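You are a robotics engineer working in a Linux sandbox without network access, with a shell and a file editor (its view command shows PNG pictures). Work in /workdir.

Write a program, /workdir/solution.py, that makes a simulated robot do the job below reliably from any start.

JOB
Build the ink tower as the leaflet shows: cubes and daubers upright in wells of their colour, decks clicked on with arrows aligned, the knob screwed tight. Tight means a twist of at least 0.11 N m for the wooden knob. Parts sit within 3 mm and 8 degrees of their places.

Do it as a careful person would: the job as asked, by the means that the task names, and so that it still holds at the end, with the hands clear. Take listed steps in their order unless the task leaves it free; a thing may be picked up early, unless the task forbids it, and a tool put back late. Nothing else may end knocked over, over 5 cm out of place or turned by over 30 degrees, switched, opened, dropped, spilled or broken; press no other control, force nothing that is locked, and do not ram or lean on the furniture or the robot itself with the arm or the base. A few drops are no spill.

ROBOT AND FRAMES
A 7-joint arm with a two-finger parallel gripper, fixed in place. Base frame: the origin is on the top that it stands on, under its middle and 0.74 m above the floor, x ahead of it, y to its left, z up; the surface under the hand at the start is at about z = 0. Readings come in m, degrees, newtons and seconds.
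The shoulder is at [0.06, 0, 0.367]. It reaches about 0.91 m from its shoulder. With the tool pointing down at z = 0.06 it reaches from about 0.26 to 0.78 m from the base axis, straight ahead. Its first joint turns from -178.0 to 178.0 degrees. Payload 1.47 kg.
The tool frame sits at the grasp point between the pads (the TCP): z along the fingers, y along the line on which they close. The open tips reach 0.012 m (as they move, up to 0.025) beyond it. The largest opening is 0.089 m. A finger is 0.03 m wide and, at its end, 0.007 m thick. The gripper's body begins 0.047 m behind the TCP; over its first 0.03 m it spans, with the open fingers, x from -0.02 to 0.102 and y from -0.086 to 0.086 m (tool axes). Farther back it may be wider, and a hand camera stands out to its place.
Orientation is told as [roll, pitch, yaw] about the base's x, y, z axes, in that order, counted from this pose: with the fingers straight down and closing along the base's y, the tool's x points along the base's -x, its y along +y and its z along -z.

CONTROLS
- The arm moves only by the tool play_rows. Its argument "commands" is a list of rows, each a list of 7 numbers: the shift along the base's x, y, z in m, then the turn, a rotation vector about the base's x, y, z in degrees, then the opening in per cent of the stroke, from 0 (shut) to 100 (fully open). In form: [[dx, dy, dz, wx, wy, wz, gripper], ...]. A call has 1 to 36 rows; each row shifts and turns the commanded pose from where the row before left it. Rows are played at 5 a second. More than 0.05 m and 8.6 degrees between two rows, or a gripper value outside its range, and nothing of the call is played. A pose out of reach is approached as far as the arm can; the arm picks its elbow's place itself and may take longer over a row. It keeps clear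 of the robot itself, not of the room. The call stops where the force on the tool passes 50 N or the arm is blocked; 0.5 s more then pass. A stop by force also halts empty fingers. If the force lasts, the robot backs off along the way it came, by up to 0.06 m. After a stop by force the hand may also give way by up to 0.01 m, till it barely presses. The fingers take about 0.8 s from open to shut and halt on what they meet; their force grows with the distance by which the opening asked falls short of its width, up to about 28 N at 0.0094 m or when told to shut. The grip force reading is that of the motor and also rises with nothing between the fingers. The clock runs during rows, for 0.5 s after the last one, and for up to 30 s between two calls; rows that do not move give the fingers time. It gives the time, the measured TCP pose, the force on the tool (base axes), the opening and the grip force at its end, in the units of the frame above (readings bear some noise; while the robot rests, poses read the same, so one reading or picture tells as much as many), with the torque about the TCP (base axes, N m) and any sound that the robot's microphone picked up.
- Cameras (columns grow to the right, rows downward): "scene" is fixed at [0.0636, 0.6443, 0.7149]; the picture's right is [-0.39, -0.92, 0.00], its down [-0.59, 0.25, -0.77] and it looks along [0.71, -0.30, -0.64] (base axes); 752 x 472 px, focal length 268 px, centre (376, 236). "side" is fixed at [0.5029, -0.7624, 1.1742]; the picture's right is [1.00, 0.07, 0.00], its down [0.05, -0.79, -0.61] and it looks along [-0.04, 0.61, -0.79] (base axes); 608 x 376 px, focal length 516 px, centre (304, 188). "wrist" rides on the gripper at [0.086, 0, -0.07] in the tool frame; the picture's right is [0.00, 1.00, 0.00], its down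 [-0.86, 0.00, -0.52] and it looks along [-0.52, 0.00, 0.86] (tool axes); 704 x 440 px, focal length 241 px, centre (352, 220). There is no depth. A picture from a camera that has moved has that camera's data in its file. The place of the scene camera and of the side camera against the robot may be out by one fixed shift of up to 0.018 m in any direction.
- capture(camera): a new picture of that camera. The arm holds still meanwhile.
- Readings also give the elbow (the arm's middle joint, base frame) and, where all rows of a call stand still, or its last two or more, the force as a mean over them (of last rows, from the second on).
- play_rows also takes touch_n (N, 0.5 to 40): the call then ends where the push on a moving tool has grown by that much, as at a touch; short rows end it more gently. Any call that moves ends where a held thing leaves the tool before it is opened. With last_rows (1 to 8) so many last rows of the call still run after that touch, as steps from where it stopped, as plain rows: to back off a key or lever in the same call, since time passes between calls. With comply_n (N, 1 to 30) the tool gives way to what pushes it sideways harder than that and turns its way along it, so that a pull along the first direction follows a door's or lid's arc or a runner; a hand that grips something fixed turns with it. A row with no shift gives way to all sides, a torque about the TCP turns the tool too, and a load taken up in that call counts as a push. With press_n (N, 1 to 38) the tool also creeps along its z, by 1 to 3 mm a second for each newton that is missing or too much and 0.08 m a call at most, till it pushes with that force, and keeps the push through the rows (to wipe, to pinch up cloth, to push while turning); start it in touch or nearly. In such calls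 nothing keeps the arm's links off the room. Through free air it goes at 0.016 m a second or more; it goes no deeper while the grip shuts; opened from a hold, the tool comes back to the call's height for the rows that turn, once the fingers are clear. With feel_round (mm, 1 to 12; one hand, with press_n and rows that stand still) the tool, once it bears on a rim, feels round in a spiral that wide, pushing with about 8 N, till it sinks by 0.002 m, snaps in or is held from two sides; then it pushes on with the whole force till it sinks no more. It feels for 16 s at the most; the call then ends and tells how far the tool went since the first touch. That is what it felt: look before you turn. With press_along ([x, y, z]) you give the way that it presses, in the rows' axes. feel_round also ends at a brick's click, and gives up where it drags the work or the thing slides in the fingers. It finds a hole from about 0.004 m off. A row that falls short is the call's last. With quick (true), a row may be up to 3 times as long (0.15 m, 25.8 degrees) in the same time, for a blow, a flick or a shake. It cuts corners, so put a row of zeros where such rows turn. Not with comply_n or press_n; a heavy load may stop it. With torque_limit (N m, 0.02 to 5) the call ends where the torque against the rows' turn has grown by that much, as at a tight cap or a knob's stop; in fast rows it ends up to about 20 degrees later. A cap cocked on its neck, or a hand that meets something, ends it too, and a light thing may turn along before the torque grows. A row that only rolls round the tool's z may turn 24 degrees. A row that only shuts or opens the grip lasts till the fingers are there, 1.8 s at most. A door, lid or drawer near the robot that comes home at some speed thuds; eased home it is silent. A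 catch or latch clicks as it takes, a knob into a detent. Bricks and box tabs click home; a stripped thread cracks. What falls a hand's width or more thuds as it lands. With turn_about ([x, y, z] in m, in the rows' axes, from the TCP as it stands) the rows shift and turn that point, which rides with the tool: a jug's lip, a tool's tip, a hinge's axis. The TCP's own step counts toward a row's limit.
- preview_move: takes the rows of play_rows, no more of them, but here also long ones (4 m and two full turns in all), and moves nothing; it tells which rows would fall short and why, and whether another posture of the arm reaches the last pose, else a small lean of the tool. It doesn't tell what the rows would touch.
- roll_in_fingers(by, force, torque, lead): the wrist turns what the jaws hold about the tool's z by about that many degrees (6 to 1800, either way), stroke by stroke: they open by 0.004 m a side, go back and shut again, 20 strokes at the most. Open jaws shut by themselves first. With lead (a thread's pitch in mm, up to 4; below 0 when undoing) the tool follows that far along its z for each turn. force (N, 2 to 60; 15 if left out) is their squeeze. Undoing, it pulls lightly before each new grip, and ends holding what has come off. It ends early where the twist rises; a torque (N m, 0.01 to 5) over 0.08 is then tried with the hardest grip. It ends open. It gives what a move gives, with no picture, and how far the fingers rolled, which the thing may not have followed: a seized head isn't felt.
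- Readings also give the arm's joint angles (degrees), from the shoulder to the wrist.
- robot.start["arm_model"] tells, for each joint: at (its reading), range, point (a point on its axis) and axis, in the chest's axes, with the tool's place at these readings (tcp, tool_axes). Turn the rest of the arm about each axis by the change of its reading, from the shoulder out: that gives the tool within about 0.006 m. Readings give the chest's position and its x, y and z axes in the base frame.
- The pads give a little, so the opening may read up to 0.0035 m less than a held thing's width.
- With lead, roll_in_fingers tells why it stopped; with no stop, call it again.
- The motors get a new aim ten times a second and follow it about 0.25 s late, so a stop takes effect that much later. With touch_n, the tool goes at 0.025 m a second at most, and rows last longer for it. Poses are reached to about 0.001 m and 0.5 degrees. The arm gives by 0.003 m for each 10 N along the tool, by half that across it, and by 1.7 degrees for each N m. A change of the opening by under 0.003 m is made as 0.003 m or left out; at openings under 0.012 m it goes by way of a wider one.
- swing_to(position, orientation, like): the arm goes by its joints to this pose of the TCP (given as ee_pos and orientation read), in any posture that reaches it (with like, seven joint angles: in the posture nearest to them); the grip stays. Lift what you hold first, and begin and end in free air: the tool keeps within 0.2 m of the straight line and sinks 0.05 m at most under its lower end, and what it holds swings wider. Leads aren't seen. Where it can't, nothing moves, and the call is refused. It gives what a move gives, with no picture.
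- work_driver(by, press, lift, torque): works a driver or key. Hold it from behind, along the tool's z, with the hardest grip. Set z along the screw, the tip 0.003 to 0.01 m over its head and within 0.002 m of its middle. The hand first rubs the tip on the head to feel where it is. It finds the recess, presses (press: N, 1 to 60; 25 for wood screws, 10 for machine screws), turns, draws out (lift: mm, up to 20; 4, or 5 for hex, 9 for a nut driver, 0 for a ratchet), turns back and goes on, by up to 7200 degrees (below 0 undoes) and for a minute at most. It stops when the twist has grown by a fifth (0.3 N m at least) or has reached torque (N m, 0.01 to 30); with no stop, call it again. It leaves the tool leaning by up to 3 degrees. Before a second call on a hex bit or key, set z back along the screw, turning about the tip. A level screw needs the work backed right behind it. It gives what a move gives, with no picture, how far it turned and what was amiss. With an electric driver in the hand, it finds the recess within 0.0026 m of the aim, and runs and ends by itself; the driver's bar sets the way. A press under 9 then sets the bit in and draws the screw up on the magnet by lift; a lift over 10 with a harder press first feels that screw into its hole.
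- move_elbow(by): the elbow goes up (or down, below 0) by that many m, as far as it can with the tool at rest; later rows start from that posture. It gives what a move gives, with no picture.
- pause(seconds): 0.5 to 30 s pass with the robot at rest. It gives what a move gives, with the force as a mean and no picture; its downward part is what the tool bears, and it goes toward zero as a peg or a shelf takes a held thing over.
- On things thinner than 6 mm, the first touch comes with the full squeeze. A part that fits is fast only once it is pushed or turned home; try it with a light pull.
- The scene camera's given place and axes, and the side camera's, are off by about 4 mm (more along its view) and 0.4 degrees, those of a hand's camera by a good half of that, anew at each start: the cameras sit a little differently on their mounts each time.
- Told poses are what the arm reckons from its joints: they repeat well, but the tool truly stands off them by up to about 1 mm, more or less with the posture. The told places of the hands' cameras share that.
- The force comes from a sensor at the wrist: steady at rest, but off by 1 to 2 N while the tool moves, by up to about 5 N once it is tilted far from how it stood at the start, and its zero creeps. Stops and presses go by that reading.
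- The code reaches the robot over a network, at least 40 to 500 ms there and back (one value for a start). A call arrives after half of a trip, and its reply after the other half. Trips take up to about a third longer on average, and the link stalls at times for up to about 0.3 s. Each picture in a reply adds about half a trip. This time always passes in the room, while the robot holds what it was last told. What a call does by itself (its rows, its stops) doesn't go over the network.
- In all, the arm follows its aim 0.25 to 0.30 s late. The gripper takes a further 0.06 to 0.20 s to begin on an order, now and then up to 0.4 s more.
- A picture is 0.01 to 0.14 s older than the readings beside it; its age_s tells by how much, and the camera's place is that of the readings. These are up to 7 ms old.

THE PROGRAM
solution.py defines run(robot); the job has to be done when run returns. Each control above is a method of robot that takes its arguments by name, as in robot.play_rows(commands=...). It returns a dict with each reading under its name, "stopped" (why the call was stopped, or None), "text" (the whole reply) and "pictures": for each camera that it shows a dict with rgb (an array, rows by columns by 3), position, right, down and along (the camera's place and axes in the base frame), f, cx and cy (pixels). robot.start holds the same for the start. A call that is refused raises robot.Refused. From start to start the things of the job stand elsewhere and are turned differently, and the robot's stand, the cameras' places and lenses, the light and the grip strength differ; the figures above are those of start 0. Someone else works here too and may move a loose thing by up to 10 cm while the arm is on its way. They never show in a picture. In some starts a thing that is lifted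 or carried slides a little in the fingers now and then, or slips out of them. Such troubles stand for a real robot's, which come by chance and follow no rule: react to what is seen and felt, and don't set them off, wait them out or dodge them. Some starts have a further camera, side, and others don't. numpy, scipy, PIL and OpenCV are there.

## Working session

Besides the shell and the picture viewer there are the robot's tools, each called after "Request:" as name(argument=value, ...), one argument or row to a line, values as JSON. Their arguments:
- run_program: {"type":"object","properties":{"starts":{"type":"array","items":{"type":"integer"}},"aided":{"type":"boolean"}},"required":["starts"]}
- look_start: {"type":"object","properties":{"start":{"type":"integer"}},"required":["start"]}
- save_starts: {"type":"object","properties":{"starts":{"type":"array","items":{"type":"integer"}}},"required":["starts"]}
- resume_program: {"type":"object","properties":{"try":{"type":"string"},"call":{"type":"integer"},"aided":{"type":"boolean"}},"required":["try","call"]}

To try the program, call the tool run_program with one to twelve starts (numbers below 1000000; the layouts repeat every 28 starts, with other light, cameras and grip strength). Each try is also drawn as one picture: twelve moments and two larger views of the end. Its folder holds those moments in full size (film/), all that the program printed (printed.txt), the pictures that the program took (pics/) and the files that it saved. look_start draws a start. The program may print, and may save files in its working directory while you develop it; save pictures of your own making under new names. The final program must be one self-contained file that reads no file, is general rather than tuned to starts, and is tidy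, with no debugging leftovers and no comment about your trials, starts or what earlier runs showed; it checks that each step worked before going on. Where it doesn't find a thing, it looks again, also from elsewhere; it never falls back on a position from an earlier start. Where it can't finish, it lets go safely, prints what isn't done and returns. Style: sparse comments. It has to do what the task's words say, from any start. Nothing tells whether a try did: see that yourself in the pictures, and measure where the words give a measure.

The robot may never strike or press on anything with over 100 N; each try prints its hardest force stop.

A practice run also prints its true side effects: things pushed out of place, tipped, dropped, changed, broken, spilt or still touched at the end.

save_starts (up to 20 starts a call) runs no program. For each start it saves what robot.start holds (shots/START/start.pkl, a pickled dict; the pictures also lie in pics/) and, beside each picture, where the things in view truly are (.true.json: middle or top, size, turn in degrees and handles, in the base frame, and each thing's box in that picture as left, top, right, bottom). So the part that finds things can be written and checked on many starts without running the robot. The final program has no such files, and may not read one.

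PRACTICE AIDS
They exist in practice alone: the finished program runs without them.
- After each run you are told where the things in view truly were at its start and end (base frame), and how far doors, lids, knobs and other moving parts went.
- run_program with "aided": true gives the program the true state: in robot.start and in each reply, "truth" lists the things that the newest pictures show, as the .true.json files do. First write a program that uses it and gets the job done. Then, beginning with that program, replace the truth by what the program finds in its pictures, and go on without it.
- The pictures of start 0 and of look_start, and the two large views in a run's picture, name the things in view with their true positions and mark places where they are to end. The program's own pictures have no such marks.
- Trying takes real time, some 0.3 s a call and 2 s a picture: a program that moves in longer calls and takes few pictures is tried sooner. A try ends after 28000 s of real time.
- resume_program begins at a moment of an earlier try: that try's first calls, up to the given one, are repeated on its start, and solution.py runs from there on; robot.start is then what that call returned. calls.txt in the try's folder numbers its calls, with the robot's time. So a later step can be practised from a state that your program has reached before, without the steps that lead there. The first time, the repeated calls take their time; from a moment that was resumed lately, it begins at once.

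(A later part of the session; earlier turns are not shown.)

View /workdir/m.png

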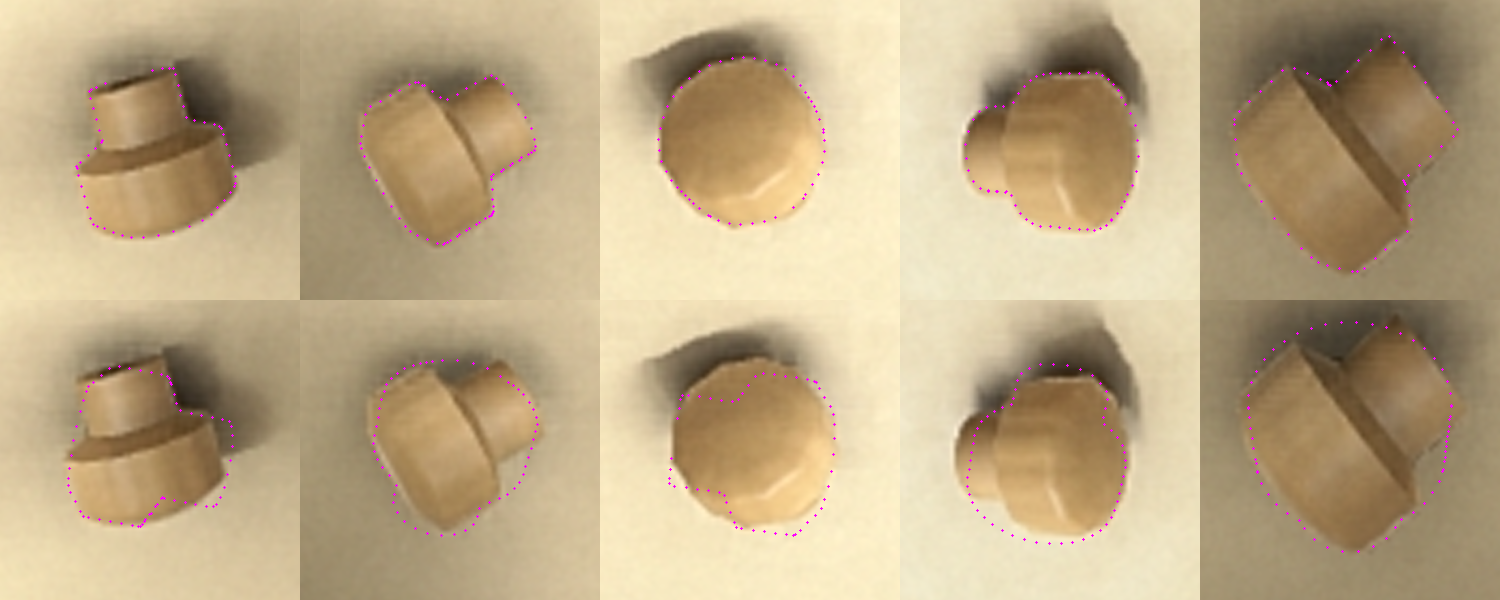

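```bash
cd /workdir; wc -l src/*.py; cat src/a_head.py src/b_arm.py src/c_models.py
```

```text
    85 src/a_head.py
   109 src/b_arm.py
   167 src/c_models.py
   354 src/d_vision.py
   260 src/e_scene.py
   410 src/f_motion.py
   616 src/g_job.py
  2001 total
"""Builds the ink tower: cubes, decks, daubers and knob, in the leaflet's order.

Parts are found by matching solid models to the pictures, the hand camera is calibrated
on the tower base, and each step is checked by touch and by sight. Lengths are in metres.
"""
import copy
from collections import namedtuple

import cv2
import numpy as np
from scipy.spatial import ConvexHull
from scipy.spatial.transform import Rotation

MM = 0.001
UP = np.array([0.0, 0.0, 1.0])


class Trouble(Exception):
    """A step did not work out."""


class HemmedIn(Trouble):
    """The hand cannot get at a part."""


# ---------------------------------------------------------------- poses

def turn(axis, degrees):
    """Rotation matrices about x (0), y (1) or z (2)."""
    a = np.radians(degrees)
    i, j = (axis + 1) % 3, (axis + 2) % 3
    rot = np.zeros(np.shape(a) + (3, 3))
    rot[..., axis, axis] = 1
    rot[..., i, i] = rot[..., j, j] = np.cos(a)
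    rot[..., j, i] = np.sin(a)
    rot[..., i, j] = -np.sin(a)
    return rot


def pose(position=(0, 0, 0), rot=np.eye(3)):
    t = np.eye(4)
    t[:3, :3], t[:3, 3] = rot, position
    return t


def inverse(t):
    return pose(-t[:3, :3].T @ t[:3, 3], t[:3, :3].T)


def apply(t, points):
    return np.asarray(points) @ t[:3, :3].T + t[:3, 3]


def shifted(t, shift):
    return pose(t[:3, 3] + shift, t[:3, :3])


def twist(v):
    """The pose of a shift and a rotation vector."""
    return pose(v[:3], Rotation.from_rotvec(v[3:]).as_matrix())


def align(a, b):
    """The least rotations that take unit vectors a to b."""
    axis = np.cross(a, b)
    angle = np.arctan2(norm(axis), (a * b).sum(-1))
    return Rotation.from_rotvec(axis * (angle / (norm(axis) + 1e-12))[..., None]).as_matrix()


def arc(cosine):
    return np.degrees(np.arccos(np.clip(cosine, -1, 1)))


def heading(v):
    return np.degrees(np.arctan2(v[1], v[0]))


def wrap(degrees, period=360):
    return (degrees + period / 2) % period - period / 2


def norm(v):
    return np.linalg.norm(v, axis=-1)


# ---------------------------------------------------------------- arm and hand

DOWN = np.diag([-1.0, 1.0, -1.0])
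SHOULDER = np.array([0.06, 0.0, 0.367])
UPPER_ARM = np.array([0.0525, 0.0, 0.293])
FOREARM = np.array([-0.0775, 0.0, 0.3425])
WRIST = np.array([-0.076, 0.0, 0.2468])
FLANGE = np.diag([-1.0, -1.0, 1.0])
JOINT_MIN = np.array([-175, -116, -175, -3, -175, -95, -175])
JOINT_MAX = np.array([175, 118, 175, 181, 175, 178, 175])
STROKE = 0.0889
CAMERA_MOUNT = pose((0.0856, 0, -0.0701), turn(1, -31.1) @ turn(2, 90))


def tool_pose(position, yaw, tilt=0.0):
    """Fingers down, leaning by tilt about the line on which they close."""
    return pose(position, turn(2, yaw) @ turn(1, tilt) @ DOWN)


def tip_reach(opening):
    return np.sqrt(0.055 ** 2 - (opening / 2 - 0.009) ** 2) - 0.030


def hand_spheres(opening):
    """Rows of x, y, z, radius in the tool frame."""
    tip, half = tip_reach(opening), opening / 2
    balls = [(0, 0, -0.06, 0.02), (0, 0, -0.085, 0.028), (0, 0, -0.145, 0.04),
             (0.07, 0, -0.11, 0.013), (0.05, 0, -0.135, 0.013)]
    for s in (-1, 1):
        balls += [(0, s * 0.035, -0.062, 0.02), (0, s * 0.027, -0.088, 0.028),
                  (0, s * 0.01, -0.115, 0.038), (-0.035, s * 0.015, -0.1, 0.02),
                  (-0.035, s * 0.015, -0.125, 0.02), (0.09, s * 0.008, -0.08, 0.022),
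                  (0, s * (half + 0.026), tip - 0.068, 0.016)]
        for x in (-0.008, 0.008):
            balls += [(x, s * (half + 0.011), tip - 0.046, 0.01)]
        for x in (-0.012, -0.004, 0.004, 0.012):
            balls += [(x, s * (half + r), tip - z, r) for z, r in
                      ((0.0035, 0.0035), (0.01, 0.0035), (0.019, 0.005), (0.028, 0.005))]
    return np.array(balls)


def arm_frames(q):
    """For postures in rows: the links' spheres, and the tool's rotations and places."""
    r3 = turn(2, q[:, 0]) @ turn(1, q[:, 1]) @ turn(2, q[:, 2])
    r4 = r3 @ turn(1, q[:, 3])
    r6 = r4 @ turn(2, q[:, 4]) @ turn(1, q[:, 5])
    elbow = SHOULDER + r3 @ UPPER_ARM
    wrist = elbow + r4 @ FOREARM
    links = [SHOULDER + r3 @ (0, 0, z) for z in (0.08, 0.16, 0.24)] + [elbow]
    links += [elbow + r4 @ (-0.0775, 0, z) for z in (0.06, 0.13, 0.2, 0.27)] + [wrist]
    links += [wrist + r6 @ (-0.076, 0, z) for z in (-0.01, 0.055)]
    return np.stack(links, 1), r6 @ turn(2, q[:, 6]) @ FLANGE, wrist + r6 @ WRIST


LINK_RADII = np.array([0.06, 0.055, 0.055, 0.07, 0.05, 0.045, 0.045, 0.045, 0.055, 0.05, 0.045])


def postures(tool, q7=np.arange(-174.0, 175.0, 1.5)):
    """Joint angles that reach a tool pose with the wrist not flipped, for these values of the last joint."""
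    r6 = tool[:3, :3] @ FLANGE @ turn(2, -q7)
    back = SHOULDER - tool[:3, 3] + r6 @ WRIST
    upper, fore = norm(UPPER_ARM), norm(FOREARM)
    bend = (norm(back) ** 2 - upper ** 2 - fore ** 2) / (2 * upper * fore)
    straight = heading(UPPER_ARM[[2, 0]]) - heading(FOREARM[[2, 0]])
    q4 = straight + np.degrees(np.arccos(np.clip(bend, -1, 1)))
    v4 = -(turn(1, -q4) @ UPPER_ARM + FOREARM)
    v6 = np.einsum('nji,nj->ni', r6, back)
    sine = -v6[:, 1] / v4[:, 0]
    cosine = np.sqrt(np.clip(1 - sine ** 2, 0, 1))
    q5 = np.degrees(np.arctan2(sine, cosine))
    q6 = wrap(np.degrees(np.arctan2(v4[:, 0] * cosine, v4[:, 2]) - np.arctan2(v6[:, 0], v6[:, 2])))
    r3 = r6 @ turn(1, -q6) @ turn(2, -q5) @ turn(1, -q4)
    found = []
    for s in (1, -1):
        q1 = np.degrees(np.arctan2(s * r3[:, 1, 2], s * r3[:, 0, 2]))
        q2 = s * np.degrees(np.arccos(np.clip(r3[:, 2, 2], -1, 1)))
        q3 = np.degrees(np.arctan2(s * r3[:, 2, 1], -s * r3[:, 2, 0]))
        found.append(np.c_[q1, q2, q3, q4, q5, q6, q7][(abs(bend) < 1) & (abs(sine) < 1)])
    q = np.vstack(found)
    return q[((q > JOINT_MIN + 2) & (q < JOINT_MAX - 2)).all(1)]


def box_distance(points, low, high):
    d = np.maximum(np.subtract(low, points), np.subtract(points, high))
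    return norm(np.maximum(d, 0)) + np.minimum(d.max(-1), 0)


def stand_distance(points):
    """Distance from the robot's own plate, foot and column."""
    plate = box_distance(points, (-0.22, -0.128, 0.066), (0.136, 0.222, 0.1))
    foot = np.hypot(np.maximum(norm(points[..., :2]) - 0.115, 0), np.maximum(points[..., 2] - 0.07, 0))
    column = box_distance(points, (0.06, 0, 0.1), SHOULDER) - 0.06
    return np.minimum(np.minimum(plate, foot), column)


def self_clearance(links, rot, tcp):
    """Clearance of postures from the robot itself."""
    head = np.array([(0, 0, -0.13), (0.09, 0, -0.08), (0, 0, -0.06)])
    hand = tcp[:, None] + np.einsum('nij,kj->nki', rot, head)
    outer = np.concatenate([links[:, 6:], hand], 1)
    radii = np.r_[LINK_RADII[6:], 0.045, 0.025, 0.03]
    stand = (stand_distance(outer) - radii).min(1)
    upper = norm(outer[:, 1:, None] - links[:, None, :3]) - radii[1:, None] - LINK_RADII[:3]
    fore = norm(hand[:, :, None] - links[:, None, 5:8]) - radii[-3:, None] - LINK_RADII[5:8]
    mast = (norm(links[..., :2] - (-0.14, 0.15)) - 0.035 - LINK_RADII).min(1)
    behind = (links[..., 0] - LINK_RADII + 0.23).min(1)
    return np.min([stand, upper.min((1, 2)), fore.min((1, 2)), mast, behind], 0)


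# ---------------------------------------------------------------- models of the parts

COLOURS = {
    'pink': (228, 150, 178), 'orange': (228, 165, 98), 'red': (222, 64, 60),
    'purple': (128, 72, 152), 'yellow': (236, 222, 80), 'green': (100, 165, 68),
    'teal': (48, 165, 165), 'blue': (72, 108, 192), 'wood': (228, 192, 130),
    'white': (224, 221, 215), 'grey': (160, 157, 155), 'black': (52, 48, 44),
    'table': (208, 192, 155)}
INKS = list(COLOURS)[:8]
CORNERS = np.array([(-1, -1), (1, -1), (1, 1), (-1, 1)])
WELL_PITCH = 0.029


def rectangle(half_x, half_y=None, centre=(0, 0)):
    return CORNERS * (half_x, half_y or half_x) + np.array(centre)


def rounded(half, radius):
    a = np.radians(np.arange(4)[:, None] * 90 + (180, 225, 270))
    return (CORNERS[:, None] * (half - radius) + radius * np.stack([np.cos(a), np.sin(a)], -1)).reshape(-1, 2)


def circle(radius, centre=(0, 0), sides=20):
    a = np.arange(sides) * 2 * np.pi / sides
    return radius * (1 + 3.3 / sides ** 2) * np.c_[np.cos(a), np.sin(a)] + centre


class Solid:
    """A convex slab between two heights, perhaps tapered or with a hole; given in mm."""

    def __init__(self, outline, z0, z1, colour, hole=None, taper=1.0, pale=0.0, sharp=True):
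        self.name = colour
        self.colour = np.multiply(COLOURS[colour], 1 - pale) + 255 * pale
        self.walls, points, tangents = [], [], []
        for ring in [outline] + ([] if hole is None else [hole]):
            low = np.c_[ring, np.full(len(ring), z0)] * MM
            high = np.c_[ring * taper, np.full(len(ring), z1)] * MM
            normals = np.cross(np.roll(low, -1, 0) - low, high - low)
            normals /= norm(normals)[:, None]
            self.walls.append(np.c_[normals, (normals * low).sum(1)])
            lines = [(high, np.roll(high, -1, 0))]
            if z1 - z0 > 0.5:
                lines += [(low, np.roll(low, -1, 0)), (low, high)]
            for a, b in (pair for starts, ends in lines for pair in zip(starts, ends)):
                count = max(1, int(norm(b - a) / 0.002))
                points.append(a + (b - a) * ((np.arange(count) + 0.5) / count)[:, None])
                tangents.append(np.tile((b - a) / norm(b - a), (count, 1)))
        self.walls[0] = np.vstack([self.walls[0], (0, 0, 1, z1 * MM), (0, 0, -1, -z0 * MM)])
        points, tangents = np.vstack(points), np.vstack(tangents)
        self.low, self.high = points.min(0), points.max(0)
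        self.edges = np.c_[points, tangents][:len(points) if sharp else 0]

    def moved(self, shift, sharp):
        twin = copy.copy(self)
        twin.walls = [np.c_[w[:, :3], w[:, 3] + w[:, :3] @ shift] for w in self.walls]
        twin.low, twin.high = self.low + shift, self.high + shift
        twin.edges = (self.edges + np.r_[shift, 0, 0, 0])[:None if sharp else 0]
        return twin

    def cast(self, origin, rays):
        """Where rays enter (inf if they miss), and the normals there."""
        spans = []
        for planes in self.walls:
            slope = rays @ planes[:, :3].T
            t = (planes[:, 3] - planes[:, :3] @ origin) / np.where(slope == 0, 1e-12, slope)
            spans.append((np.where(slope < 0, t, -np.inf), np.where(slope < 0, np.inf, t)))
        enter, leave = spans[0][0].max(1), spans[0][1].min(1)
        normal = self.walls[0][spans[0][0].argmax(1), :3]
        if len(spans) > 1:
            wall = spans[1][1].min(1)
            hollow = (spans[1][0].max(1) < enter) & (enter < wall)
            enter = np.where(hollow, wall, enter)
            normal[hollow] = -self.walls[1][spans[1][1].argmin(1)[hollow], :3]
        return np.where((enter < leave) & (enter > 0), enter, np.inf), normal


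class Model:
    def __init__(self, solids, inks=()):
        self.solids, self.inks = solids, inks
        self.edges = np.vstack([s.edges for s in solids])
        self.low = np.min([s.low for s in solids], 0)
        self.high = np.max([s.high for s in solids], 0)
        self.hull = self.edges[ConvexHull(self.edges[:, :3]).vertices, :3] if len(self.edges) else None
        self.centre, self.radius = (self.low + self.high) / 2, norm(self.high - self.low) / 2

    def plus(self, other, shift):
        """This model with another on it; only the topmost deck's edges are kept for measuring."""
        deck = len(other.inks) > 1
        solids = [s.moved(np.zeros(3), not deck) for s in self.solids]
        return Model(solids + [s.moved(shift, deck) for s in other.solids], other.inks if deck else self.inks)

    def distance(self, points):
        """A lower bound of the distance from the model."""
        return np.min([(points @ s.walls[0][:, :3].T - s.walls[0][:, 3]).max(-1) for s in self.solids], 0)

    def skin(self, rng, count=500):
        """Points spread over the surface, with their normals, the areas they stand for and their colours."""
        found, colours = [], np.array([s.colour for s in self.solids])
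        for axis in np.vstack([np.eye(3), -np.eye(3)]):
            eye, span = self.centre + 5 * axis, (self.high - self.low) * (axis == 0)
            rays = span * rng.uniform(-0.5, 0.5, (count, 3)) - 5 * axis
            enter, normals = (np.array(a) for a in zip(*(s.cast(eye, rays) for s in self.solids)))
            first, normal = enter.argmin(0), normals[enter.argmin(0), np.arange(count)]
            facing = normal @ axis
            i = np.flatnonzero((enter.min(0) < np.inf) & (facing >= abs(normal).max(1)))
            area = span[axis == 0].prod() / count / facing[i]
            found.append(np.c_[eye + rays[i] * enter.min(0)[i, None], normal[i], area, colours[first[i]]])
        points, normal, area, colour = np.split(rng.permutation(np.vstack(found)), [3, 6, 7], 1)
        return points, normal, area[:, 0], colour


def cube_model(ink):
    return Model([Solid(rounded(15.8, 2.4), 0, 10.5, 'black'), Solid(rounded(16, 2.4), 10.5, 18.1, ink),
                  Solid(rounded(15.8, 2.4), 18.1, 20.8, 'black'),
                  Solid(rectangle(14.5), 20.8, 20.85, ink, sharp=False),
                  Solid(rectangle(13.5), 20.85, 20.9, 'white', sharp=False),
                  Solid(circle(13.15), 20.9, 20.95, ink, pale=0.1)], [ink])


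def dauber_model(ink):
    return Model([Solid(circle(8.75), 0, 30.6, ink), Solid(circle(7.8), 30.6, 35.6, ink, pale=0.2),
                  Solid(circle(7.8), 35.6, 40, ink, taper=0.52, pale=0.2)], [ink])


def knob_model():
    return Model([Solid(circle(3.8), 0, 0.05, 'black', sharp=False), Solid(circle(8.7), 0.05, 11, 'wood'),
                  Solid(circle(9.5), 11, 14, 'wood', taper=15 / 9.5), Solid(circle(15), 14, 25, 'wood'),
                  Solid(circle(15), 25, 29, 'wood', taper=0.67)], ['wood'])


def deck_model(inks, floor, post, top, round_wells=False):
    solids = [Solid(rounded(50.8, 4), floor - 5, floor, 'white'),
              Solid(np.array([(0, -49.5), (7.3, -34), (-7.3, -34)]), floor, floor + 0.2, 'black'),
              Solid(rectangle(8.8), floor, post, 'white')]
    if floor > 5:
        solids.append(Solid(rounded(60, 8), 0, floor - 5, 'grey', sharp=False))
    solids.append(Solid(circle(4), post, top, 'grey') if round_wells else Solid(rectangle(5, 3.5), post, top, 'white'))
    for ink, at in zip(inks, CORNERS * WELL_PITCH / MM):
        if round_wells:
            solids.append(Solid(circle(13, at), floor, floor + 9, ink, hole=circle(9.7, at)))
        else:
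            solids.append(Solid(rectangle(19.45, None, at), floor, floor + 5.9, ink, hole=rectangle(16.7, None, at)))
    return Model(solids, inks)


def backdrop_model():
    """The leaflet and the wall behind it: x leads back from the leaflet's foot, y is up."""
    return Model([Solid(np.array([(0, 0), (200, 0), (200, 270), (140, 270)]), -212, 212, 'white', sharp=False),
                  Solid(rectangle(150, 500, (350, 500)), -1000, 1000, 'white', sharp=False)])


def stand_model():
    return Model([Solid(rectangle(178, 175, (-42, 47)), 66, 100, 'black', sharp=False),
                  Solid(circle(112), 0, 66, 'black', sharp=False),
                  Solid(circle(62, (60, 0)), 100, 400, 'white', sharp=False)])


def hand_model(opening):
    """What the gripper hides from its camera, in the tool frame."""
    tip, half = tip_reach(opening) / MM, opening / MM / 2
    solids = [Solid(rectangle(26, 70), -120, -41, 'black')]
    for s in (-1, 1):
        solids += [Solid(rectangle(17.5, 6.5, (0, s * (half + 6.5))), tip - 45, tip + 2, 'black'),
                   Solid(rectangle(20, 24, (0, s * (half + 25))), tip - 80, tip - 33, 'black')]
    return Model(solids)
```

```bash
cd /workdir; cat src/d_vision.py
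```

```text
# ---------------------------------------------------------------- pictures

def features(rgb):
    """Two colour contrasts and a little of the brightness."""
    r, g, b = np.moveaxis(np.asarray(rgb, np.float32), -1, 0)
    total = r + g + b + 90
    return np.stack([1.6 * (r - g) / total, (r + g - 2 * b) / (2 * total), 0.14 * np.log(total)], -1)


def hue_of(rgb):
    r, g, b = np.moveaxis(np.asarray(rgb, float), -1, 0)
    return np.degrees(np.arctan2(3 ** 0.5 * (g - b), 2 * r - g - b))


def chroma(rgb):
    return (rgb - np.mean(rgb, -1, keepdims=True)) / (np.max(rgb, -1, keepdims=True) + 5)


def blur(image, sigma):
    return cv2.GaussianBlur(image, (0, 0), sigma)


def sample(image, pixels):
    at = (pixels - 0.5).astype(np.float32)
    return cv2.remap(image, at[..., 0], at[..., 1], cv2.INTER_LINEAR, borderMode=cv2.BORDER_REPLICATE)


class View:
    """A picture from the hand with its camera's pose, its lighting, and what the hand hides in it."""

    def __init__(self, picture, tool, correction=np.eye(4), opening=STROKE):
        self.told = tool @ CAMERA_MOUNT
        self.camera = self.told @ correction
        self.f, self.centre = picture['f'], np.array([picture['cx'], picture['cy']])
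        self.rgb = picture['rgb'].astype(np.float32)
        self.size = np.array(self.rgb.shape[1::-1])
        self.hand = [(hand_model(opening), tool)]
        self.measure_light()

    def measure_light(self):
        """The table top is the reference for colour and brightness."""
        small = cv2.resize(self.rgb, tuple(self.size // 4), interpolation=cv2.INTER_AREA)
        pixels = np.stack(np.meshgrid(*(np.arange(n) * 4 + 2.0 for n in self.size // 4)), -1)
        near = norm(self.ground(pixels)[..., :2] - (0.2, 0)) < 0.8
        value, hue = small.max(-1), hue_of(small)
        vivid = 1 - small.min(-1) / (value + 1)
        tan = near & (hue > 22) & (hue < 68) & (vivid > 0.13) & (vivid < 0.52) & (value > 80)
        if tan.sum() < 100:
            tan = value >= np.median(value)
        unclipped = tan & (value < 250)
        typical = np.median(small[unclipped if unclipped.sum() > 200 else tan], 0)
        balance = typical / COLOURS['table']
        self.balance = balance / balance.mean()
        off = norm((features(small) - features(typical))[..., :2])
        weight = np.float32(tan & (off < np.where(value < 250, 0.035, 0.07)))[..., None] + 1e-9
        local = blur(small * weight, 5) + 0.02 * blur(small * weight, 20) + 1e-4 * typical
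        local /= (blur(weight, 5) + 0.02 * blur(weight, 20) + 1e-4)[..., None]
        self.table = cv2.resize(local.astype(np.float32), tuple(self.size))
        self.contrast = features(self.rgb) - features(self.table)
        hidden = self.cast([], pixels.reshape(-1, 2))[2].reshape(value.shape) == 'hand'
        self.free = cv2.resize((~hidden).astype(np.float32), tuple(self.size))

    def lit(self, colours, pixel):
        """How model colours should look near a pixel."""
        table = sample(self.table, np.reshape(pixel, (1, 1, 2)))[0, 0]
        gain = self.balance * table[2] / self.balance[2] / COLOURS['table'][2]
        return np.minimum(np.asarray(colours) * gain, 255), table

    def project(self, points):
        c = apply(inverse(self.camera), points)
        return c[..., :2] / np.maximum(c[..., 2:], 1e-3) * self.f + self.centre, c[..., 2]

    def rays(self, pixels):
        flat = (pixels - self.centre) / self.f
        return flat @ self.camera[:3, :2].T + self.camera[:3, 2]

    def ground(self, pixels, height=0.0):
        rays = self.rays(pixels)
        return self.camera[:3, 3] + rays * (height - self.camera[2, 3]) / np.minimum(rays[..., 2:], -1e-3)

    def inside(self, pixels, margin=0):
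        return ((pixels > margin) & (pixels < self.size - margin)).all(-1)

    def cast(self, bodies, pixels):
        """Depth, colour, colour name and body number of what lies at these pixels."""
        rays = self.rays(pixels)
        unit = rays / norm(rays)[:, None]
        depth, colour = np.full(len(rays), np.inf), np.tile(np.float32(COLOURS['table']), (len(rays), 1))
        name, owner = np.full(len(rays), 'table', 'U6'), np.full(len(rays), -1)
        for k, (model, t) in enumerate(bodies + self.hand):
            towards = apply(t, model.centre) - self.camera[:3, 3]
            near = np.flatnonzero(towards @ towards - (unit @ towards) ** 2 < model.radius ** 2)
            if not len(near):
                continue
            origin, local = apply(inverse(t), self.camera[:3, 3]), rays[near] @ t[:3, :3]
            for solid in model.solids:
                enter, normal = solid.cast(origin, local)
                first = enter < depth[near]
                i = near[first]
                depth[i], owner[i], name[i] = enter[first], k, solid.name if k < len(bodies) else 'hand'
                colour[i] = solid.colour * (0.7 + 0.3 * normal[first] @ t[2, :3])[:, None]
        return depth, colour, name, owner

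    def sees(self, model, t):
        """The share of a body's corners that lie in the open part of the picture."""
        box = np.where(np.indices((2, 2, 2)).reshape(3, -1).T, model.high, model.low)
        pixels, depth = self.project(apply(t, box))
        return np.mean((depth > 0.03) * self.inside(pixels) * sample(self.free, pixels[None])[0])

    def seeds(self, model, others, count):
        """Places on the table where the picture shows the model's colours."""
        grid = np.stack(np.meshgrid(*(np.arange(n) * 2 + 1.0 for n in self.size // 2)), -1)
        rgb = cv2.resize(self.rgb, tuple(self.size // 2), interpolation=cv2.INTER_AREA) / self.balance
        hue, vivid = hue_of(rgb), (rgb.max(-1) - rgb.min(-1)) / (rgb.max(-1) + 30)
        differs = np.minimum(norm(sample(self.contrast, grid)[..., :2]) / 0.07, 1) ** 2
        deck = len(model.inks) > 1
        height = model.solids[-1].high[2] if deck else 0.017
        scale = model.radius * self.f / max(self.camera[2, 3] - height, 0.1) / 2
        points = self.ground(grid, height)
        level = sample(self.free, grid) * (norm(points[..., :2] - SHOULDER[:2]) < 1)
        for ink in model.inks:
            width = 10 if ink in ('wood', 'orange', 'yellow') else 22
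            like = np.exp(-(wrap(hue - hue_of(COLOURS[ink])) / width) ** 2) * np.minimum(vivid / 0.25, 1) * differs
            level *= blur(np.float32(like), max(0.8, scale * (0.4 if deck else 0.2))) ** (1 / len(model.inks))
        span = 2 * int(max(2, scale * 0.4)) + 1
        peaks = (level >= cv2.dilate(level, np.ones((span, span)))) & (level > (0.003 if deck else 0.08))
        order = np.argsort(-level[peaks])
        unclaimed = self.cast(others, grid[peaks][order])[3] < 0
        return points[peaks][order][unclaimed][:count]

    def paleness(self, points):
        """1 where the picture is white at these points, -1 where it shows bare table."""
        pixels, depth = self.project(points)
        seen = (depth > 0.05) * self.inside(pixels, 2) * (sample(self.free, pixels) > 0.99)
        rgb, contrast = sample(self.rgb, pixels) / self.balance, sample(self.contrast, pixels)
        white = (rgb.min(-1) > 0.86 * rgb.max(-1)) & (contrast[..., 2] > -0.08)
        return seen * np.where(white, 1.0, -1.0 * (norm(contrast[..., :2]) < 0.03))

    def match(self, model, poses, reach=0.0, others=()):
        """The best of these poses, each slid over the picture by up to reach, with its score."""
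        middle, depth = self.project(apply(poses[0], model.centre))
        if depth < 0.03 or not self.inside(middle, -20):
            return None, poses[0]
        size = model.radius * self.f / depth * norm(self.rays(middle)) ** 0.7
        step = max(1.0, size / (26 if len(model.inks) > 1 else 14))
        half, slide = int(size / step * 1.1) + 2, int(np.ceil(reach * self.f / depth / step))
        offsets = np.arange(-half - slide, half + slide + 1) * step
        grid = middle + np.stack(np.meshgrid(offsets, offsets), -1)
        inner = grid[slide:slide + 2 * half + 1, slide:slide + 2 * half + 1]
        valid = self.inside(grid) * np.float32(self.cast(list(others), grid.reshape(-1, 2))[0] > depth - model.radius * 0.5).reshape(grid.shape[:2])
        soft = 1.3 if len(poses) > 1 and len(model.inks) > 1 else 0.8
        seen = blur(sample(blur(self.contrast, 0.4 * step), grid) * valid[..., None], soft * 0.8)
        best = None, poses[0]
        for t in poses:
            _, colour, _, owner = self.cast([(model, t)] + list(others), inner.reshape(-1, 2))
            mine = (owner == 0).reshape(inner.shape[:2])
            colour, table = self.lit(colour, middle)
            drawn = blur(np.float32((features(colour) - features(table)).reshape(*mine.shape, 3) * mine[..., None]), soft)
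            area = cv2.dilate(np.float32(mine), np.ones((5, 5))) * np.float32(owner <= 0).reshape(mine.shape)
            energy = (drawn ** 2).sum(-1) * area
            shown = cv2.matchTemplate(valid, energy, cv2.TM_CCORR)
            both = cv2.matchTemplate(seen, drawn * area[..., None], cv2.TM_CCORR)
            score = 2 * both / (shown + cv2.matchTemplate((seen ** 2).sum(-1), area, cv2.TM_CCORR) + 1e-6)
            score[shown <= 0.4 * energy.sum()] = -1
            row, col = np.unravel_index(score.argmax(), score.shape)
            if score[row, col] > (-1 if best[0] is None else best[0]):
                centre = apply(t, model.centre)
                moved = self.ground(middle + step * np.array([col - slide, row - slide]), centre[2])
                best = float(score[row, col]), shifted(t, moved - centre if slide else 0)
        return best

    def ink_at(self, model, t, others, choices):
        """Which of these inks a one-coloured part shows."""
        middle, depth = self.project(apply(t, model.centre))
        offsets = np.linspace(-1, 1, 31) * model.radius * self.f / depth
        grid = (middle + np.stack(np.meshgrid(offsets, offsets), -1)).reshape(-1, 2)
        _, _, name, owner = self.cast([(model, t)] + list(others), grid)
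        grid = grid[(owner == 0) & (name == model.inks[0]) & self.inside(grid)]
        if len(grid) < 5:
            return None
        rgb = sample(self.rgb, grid[None])[0] / self.balance
        apart = norm(chroma(rgb) - chroma(COLOURS['table']))
        seen = rgb[apart >= np.median(apart)].mean(0)
        return min(choices, key=lambda ink: abs(wrap(hue_of(seen) - hue_of(COLOURS[ink]))) / 80
                   + abs(norm(chroma(seen)) - norm(chroma(COLOURS[ink]))))

    def outline(self, model, t, others):
        """Edge points of a model that should show, their normals and colour steps."""
        points = apply(t, model.edges[:, :3])
        pixels, depth = self.project(points)
        along = self.project(points + 1e-4 * model.edges[:, 3:] @ t[:3, :3].T)[0] - pixels
        normal = along[:, ::-1] * (-1, 1) / (norm(along)[:, None] + 1e-9)
        bodies = [(model, t)] + list(others)
        i = np.flatnonzero(self.inside(pixels, 5) & (depth > 0.02))
        i = i[self.cast(bodies, pixels[i])[0] > depth[i] - 0.0007]
        sides = [self.cast(bodies, pixels[i] + s * normal[i]) for s in (-1.2, -0.15, 0.15, 1.2)]
        step = sides[3][1] - sides[0][1]
        keep = (sides[1][2] != sides[2][2]) & (sides[0][2] == sides[1][2]) & (sides[2][2] == sides[3][2])
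        keep &= (sides[0][2] != 'hand') & (sides[3][2] != 'hand') & (norm(step) > 25)
        return model.edges[i[keep], :3], normal[i[keep]], step[keep]

    def find_edges(self, points, normal, step, reach):
        """The pixels near these points where the picture makes such a step, and which were found."""
        pixels = self.project(points)[0]
        offsets = np.arange(-reach - 1, reach + 1.01, 0.25)
        profile = sample(self.rgb, pixels[:, None] + normal[:, None] * offsets[:, None]) / self.balance
        wanted = step - 0.7 * step.mean(1, keepdims=True)
        level = np.einsum('nsc,nc->ns', profile, wanted) / (step * wanted).sum(1, keepdims=True)
        rise = level[:, 6:] - level[:, :-6]
        k = rise[:, 1:-1].argmax(1) + 1
        before, peak, after = (rise[np.arange(len(k)), k + d] for d in (-1, 0, 1))
        found = (peak >= before) & (peak >= after) & (peak > 0.2)
        shift = offsets[3:-3][k] + 0.125 * (before - after) / np.minimum(before - 2 * peak + after, -1e-6)
        return pixels + normal * (shift * found)[:, None], found

    def residuals(self, points, normal, target):
        """Pixel errors across the edges, and their gradients with the points."""
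        pixels, depth = self.project(points)
        slope = np.c_[normal * self.f, -(normal * (pixels - self.centre)).sum(1)] / depth[:, None]
        return ((target - pixels) * normal).sum(1), slope @ self.camera[:3, :3].T

    def fit(self, model, guess, spread, others=(), axes=np.eye(3), reaches=(4, 3, 2, 1.5)):
        """Refine a pose; spread is its freedom in mm and degrees along and about the axes."""
        spread = np.maximum(np.r_[np.multiply(spread[:3], MM), np.radians(spread[3:])], 1e-7)
        pivot = pose(apply(guess, model.centre), axes)
        t, v, share = guess, np.zeros(6), 0.0
        for reach in reaches:
            local, normal, step = self.outline(model, t, others)
            if len(local) < 10:
                return t, 0.0
            target, found = self.find_edges(apply(t, local), normal, step, reach)
            for _ in range(4):
                points = apply(t, local)
                error, slope = self.residuals(points, normal, target)
                jac = np.c_[slope @ axes, np.cross(points - apply(t, model.centre), slope) @ axes]
                weight = found / (1 + (error / (0.3 * reach)) ** 2)
                v += np.linalg.solve(jac.T * weight @ jac + np.diag(spread ** -2.0),
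                                     jac.T @ (weight * error) - v / spread ** 2)
                t = pivot @ twist(v) @ inverse(pivot) @ guess
            share = np.mean(found & (abs(error) < 0.9))
        return t, share


def calibrate(views, model, t):
    """The hand camera's offset from its told pose, from several views of the tower base."""
    offset, drift = np.zeros(6), np.zeros((len(views), 3))
    spread = np.r_[0.003, 0.003, 0.006, np.radians([0.4] * 3), 1, 1, 1, [0.0002] * drift.size]
    for reach in (5, 4, 3, 2, 1.5, 1.5):
        rows, errors = [], []
        for k, view in enumerate(views):
            view.camera = shifted(view.told @ twist(offset), drift[k])
            local, normal, step = view.outline(model, t, [])
            if len(local) < 10:
                continue
            points = apply(t, local)
            target, found = view.find_edges(points, normal, step, reach)
            error, slope = view.residuals(points, normal, target)
            axes, eye = view.camera[:3, :3], view.camera[:3, 3]
            jac = np.zeros((len(points), len(spread)))
            jac[:, :9] = np.c_[-slope @ axes, -np.cross(points - eye, slope) @ axes,
                               slope[:, :2], np.cross(points - t[:3, 3], slope)[:, 2]]
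            jac[:, 9 + 3 * k:12 + 3 * k] = -slope
            weight = found / np.sqrt(1 + (error / (0.4 * reach)) ** 2)
            rows.append(jac * weight[:, None])
            errors.append(error * weight)
        rows.append(np.diag(1 / spread))
        errors.append(-np.r_[offset, 0, 0, 0, drift.ravel()] / spread)
        v = np.linalg.lstsq(np.vstack(rows), np.concatenate(errors), rcond=None)[0]
        offset, drift = offset + v[:6], drift + v[9:].reshape(-1, 3)
        t = pose(t[:3, 3] + (v[6], v[7], 0), turn(2, np.degrees(v[8])) @ t[:3, :3])
    return twist(offset), t




class Evidence:
    """Where a picture shows a part's colours rather than the known things."""

    def __init__(self, view, colours, bodies, unknown, point):
        self.view = view
        grid = np.stack(np.meshgrid(*(np.arange(n) * 2 + 1.0 for n in view.size // 2)), -1)
        depth, known, _, owner = (a.reshape(grid.shape[:2] + a.shape[1:]) for a in view.cast(bodies + unknown, grid.reshape(-1, 2)))
        spot = np.clip(view.project(point)[0], 0, view.size - 1)
        known = np.where(owner[..., None] < 0, sample(view.table, grid), view.lit(known, spot)[0])
        depth = np.minimum(depth, view.camera[2, 3] / np.maximum(-view.rays(grid)[..., 2], 0.2))
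        usable = cv2.erode(np.float32((owner < len(bodies)) & (depth < 0.6)), np.ones((3, 3)))
        self.depth, known, usable = (a.repeat(2, 0).repeat(2, 1) for a in (depth, known, usable))
        seen = features(blur(view.rgb, 0.6))

        def misfit(rgb):
            return np.min([((seen - features(rgb * shade)) ** 2).sum(-1) for shade in (1, 0.78, 0.6)], 0)

        other = np.min([misfit(np.roll(known, step, (0, 1))) for step in ((0, 0), (0, 2), (0, -2), (2, 0), (-2, 0))], 0)
        own = np.array([misfit(colour) for colour in view.lit(colours, spot)[0]])
        self.gain = (other - own) / (other + own + 0.04 ** 2) * usable

    def rate(self, rot, position, points, normal, area, colour):
        """For each pose of a surface, how much of the picture it explains, and how much it covers."""
        view = self.view
        back = np.float32(rot.transpose(0, 2, 1) @ view.camera[:3, :3])
        at = points @ back + np.float32((position - view.camera[:3, 3]) @ view.camera[:3, :3])[:, None]
        depth = np.maximum(at[..., 2], 0.02)
        col, row = (np.clip(at[..., k] / depth * view.f + view.centre[k], 0, view.size[k] - 1).astype(int) for k in (0, 1))
        size = np.maximum(-np.einsum('nki,nki->nk', at, normal @ back), 0) * area / np.einsum('nki,nki->nk', at, at) ** 1.5
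        size *= depth < self.depth[row, col] + 0.002
        return np.array([(self.gain[colour, row, col] * size).sum(1), size.sum(1)])

    def hints(self, colour, count, rng):
        """Points just in front of the known things, where the picture shows this colour."""
        weight = np.maximum(blur(self.gain[colour], 1.2), 0.01).astype(float).ravel() ** 4
        row, col = np.divmod(rng.choice(len(weight), count, p=weight / weight.sum()), self.view.size[0])
        depth = self.depth[row, col] - rng.uniform(0.005, 0.04, count)
        return self.view.camera[:3, 3] + self.view.rays(np.c_[col, row] + 0.5) * depth[:, None]


class Hunt:
    """A search of some pictures for a model in any pose."""

    def __init__(self, model, views, bodies, unknown, point, allowed):
        self.model, self.allowed = model, allowed
        self.rng = np.random.default_rng(len(views))
        points, normal, area, colour = model.skin(self.rng)
        colours, colour = np.unique(colour, axis=0, return_inverse=True)
        self.skin = [np.float32(a) for a in (points - model.centre, normal, area)] + [colour.ravel()]
        self.evidence = [Evidence(view, colours, bodies, unknown, point) for view in views]
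        self.hints = np.vstack([e.hints(norm(chroma(colours)).argmax(), 4000 // len(views), self.rng) for e in self.evidence])

    def rate(self, rot, middle, detail):
        skin = [a[:detail] for a in self.skin]
        gain, size = sum(e.rate(rot, middle, *skin) for e in self.evidence)
        sunk = np.maximum(-(rot[:, 2] @ skin[0].T).min(1) - middle[:, 2] - 0.001, 0)
        return np.where(self.allowed(middle), gain - size * sunk / 0.02, -np.inf)

    def best(self, constrain=lambda rot, middle: (rot, middle)):
        """The best rating and its pose: many poses climb at random, and ever fewer are kept."""
        rng, radius = self.rng, self.model.radius
        quarter_turns = Rotation.create_group('O').as_matrix()
        rot = Rotation.random(len(self.hints), random_state=rng).as_matrix()
        rot, middle = constrain(rot, self.hints + rng.normal(0, 0.3 * radius, self.hints.shape))
        score = self.rate(rot, middle, 150)
        for keep, turned, detail, rounds, step in ((300, 0, 150, 30, 0.25), (40, 4, 400, 40, 0.12),
                                                   (16, 1, 900, 50, 0.08), (4, 0, None, 60, 0.03)):
            order = np.argsort(-score)
            rot, middle = constrain(np.vstack([rot[order[:keep]], *(r @ quarter_turns for r in rot[order[:turned]])]),
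                                    middle[np.r_[order[:keep], order[:turned].repeat(len(quarter_turns))]])
            score = self.rate(rot, middle, detail)
            for _ in range(rounds):
                leap = rng.normal(0, step, (2, len(rot), 3)) * rng.uniform(0, 1, (2, len(rot), 1))
                new_rot, new_middle = constrain(rot @ Rotation.from_rotvec(2 * leap[0]).as_matrix(), middle + radius * leap[1])
                new_score = self.rate(new_rot, new_middle, detail)
                better = new_score > score
                rot[better], middle[better], score[better] = new_rot[better], new_middle[better], new_score[better]
        k = score.argmax()
        return score[k], pose(middle[k], rot[k]) @ pose(-self.model.centre)
```

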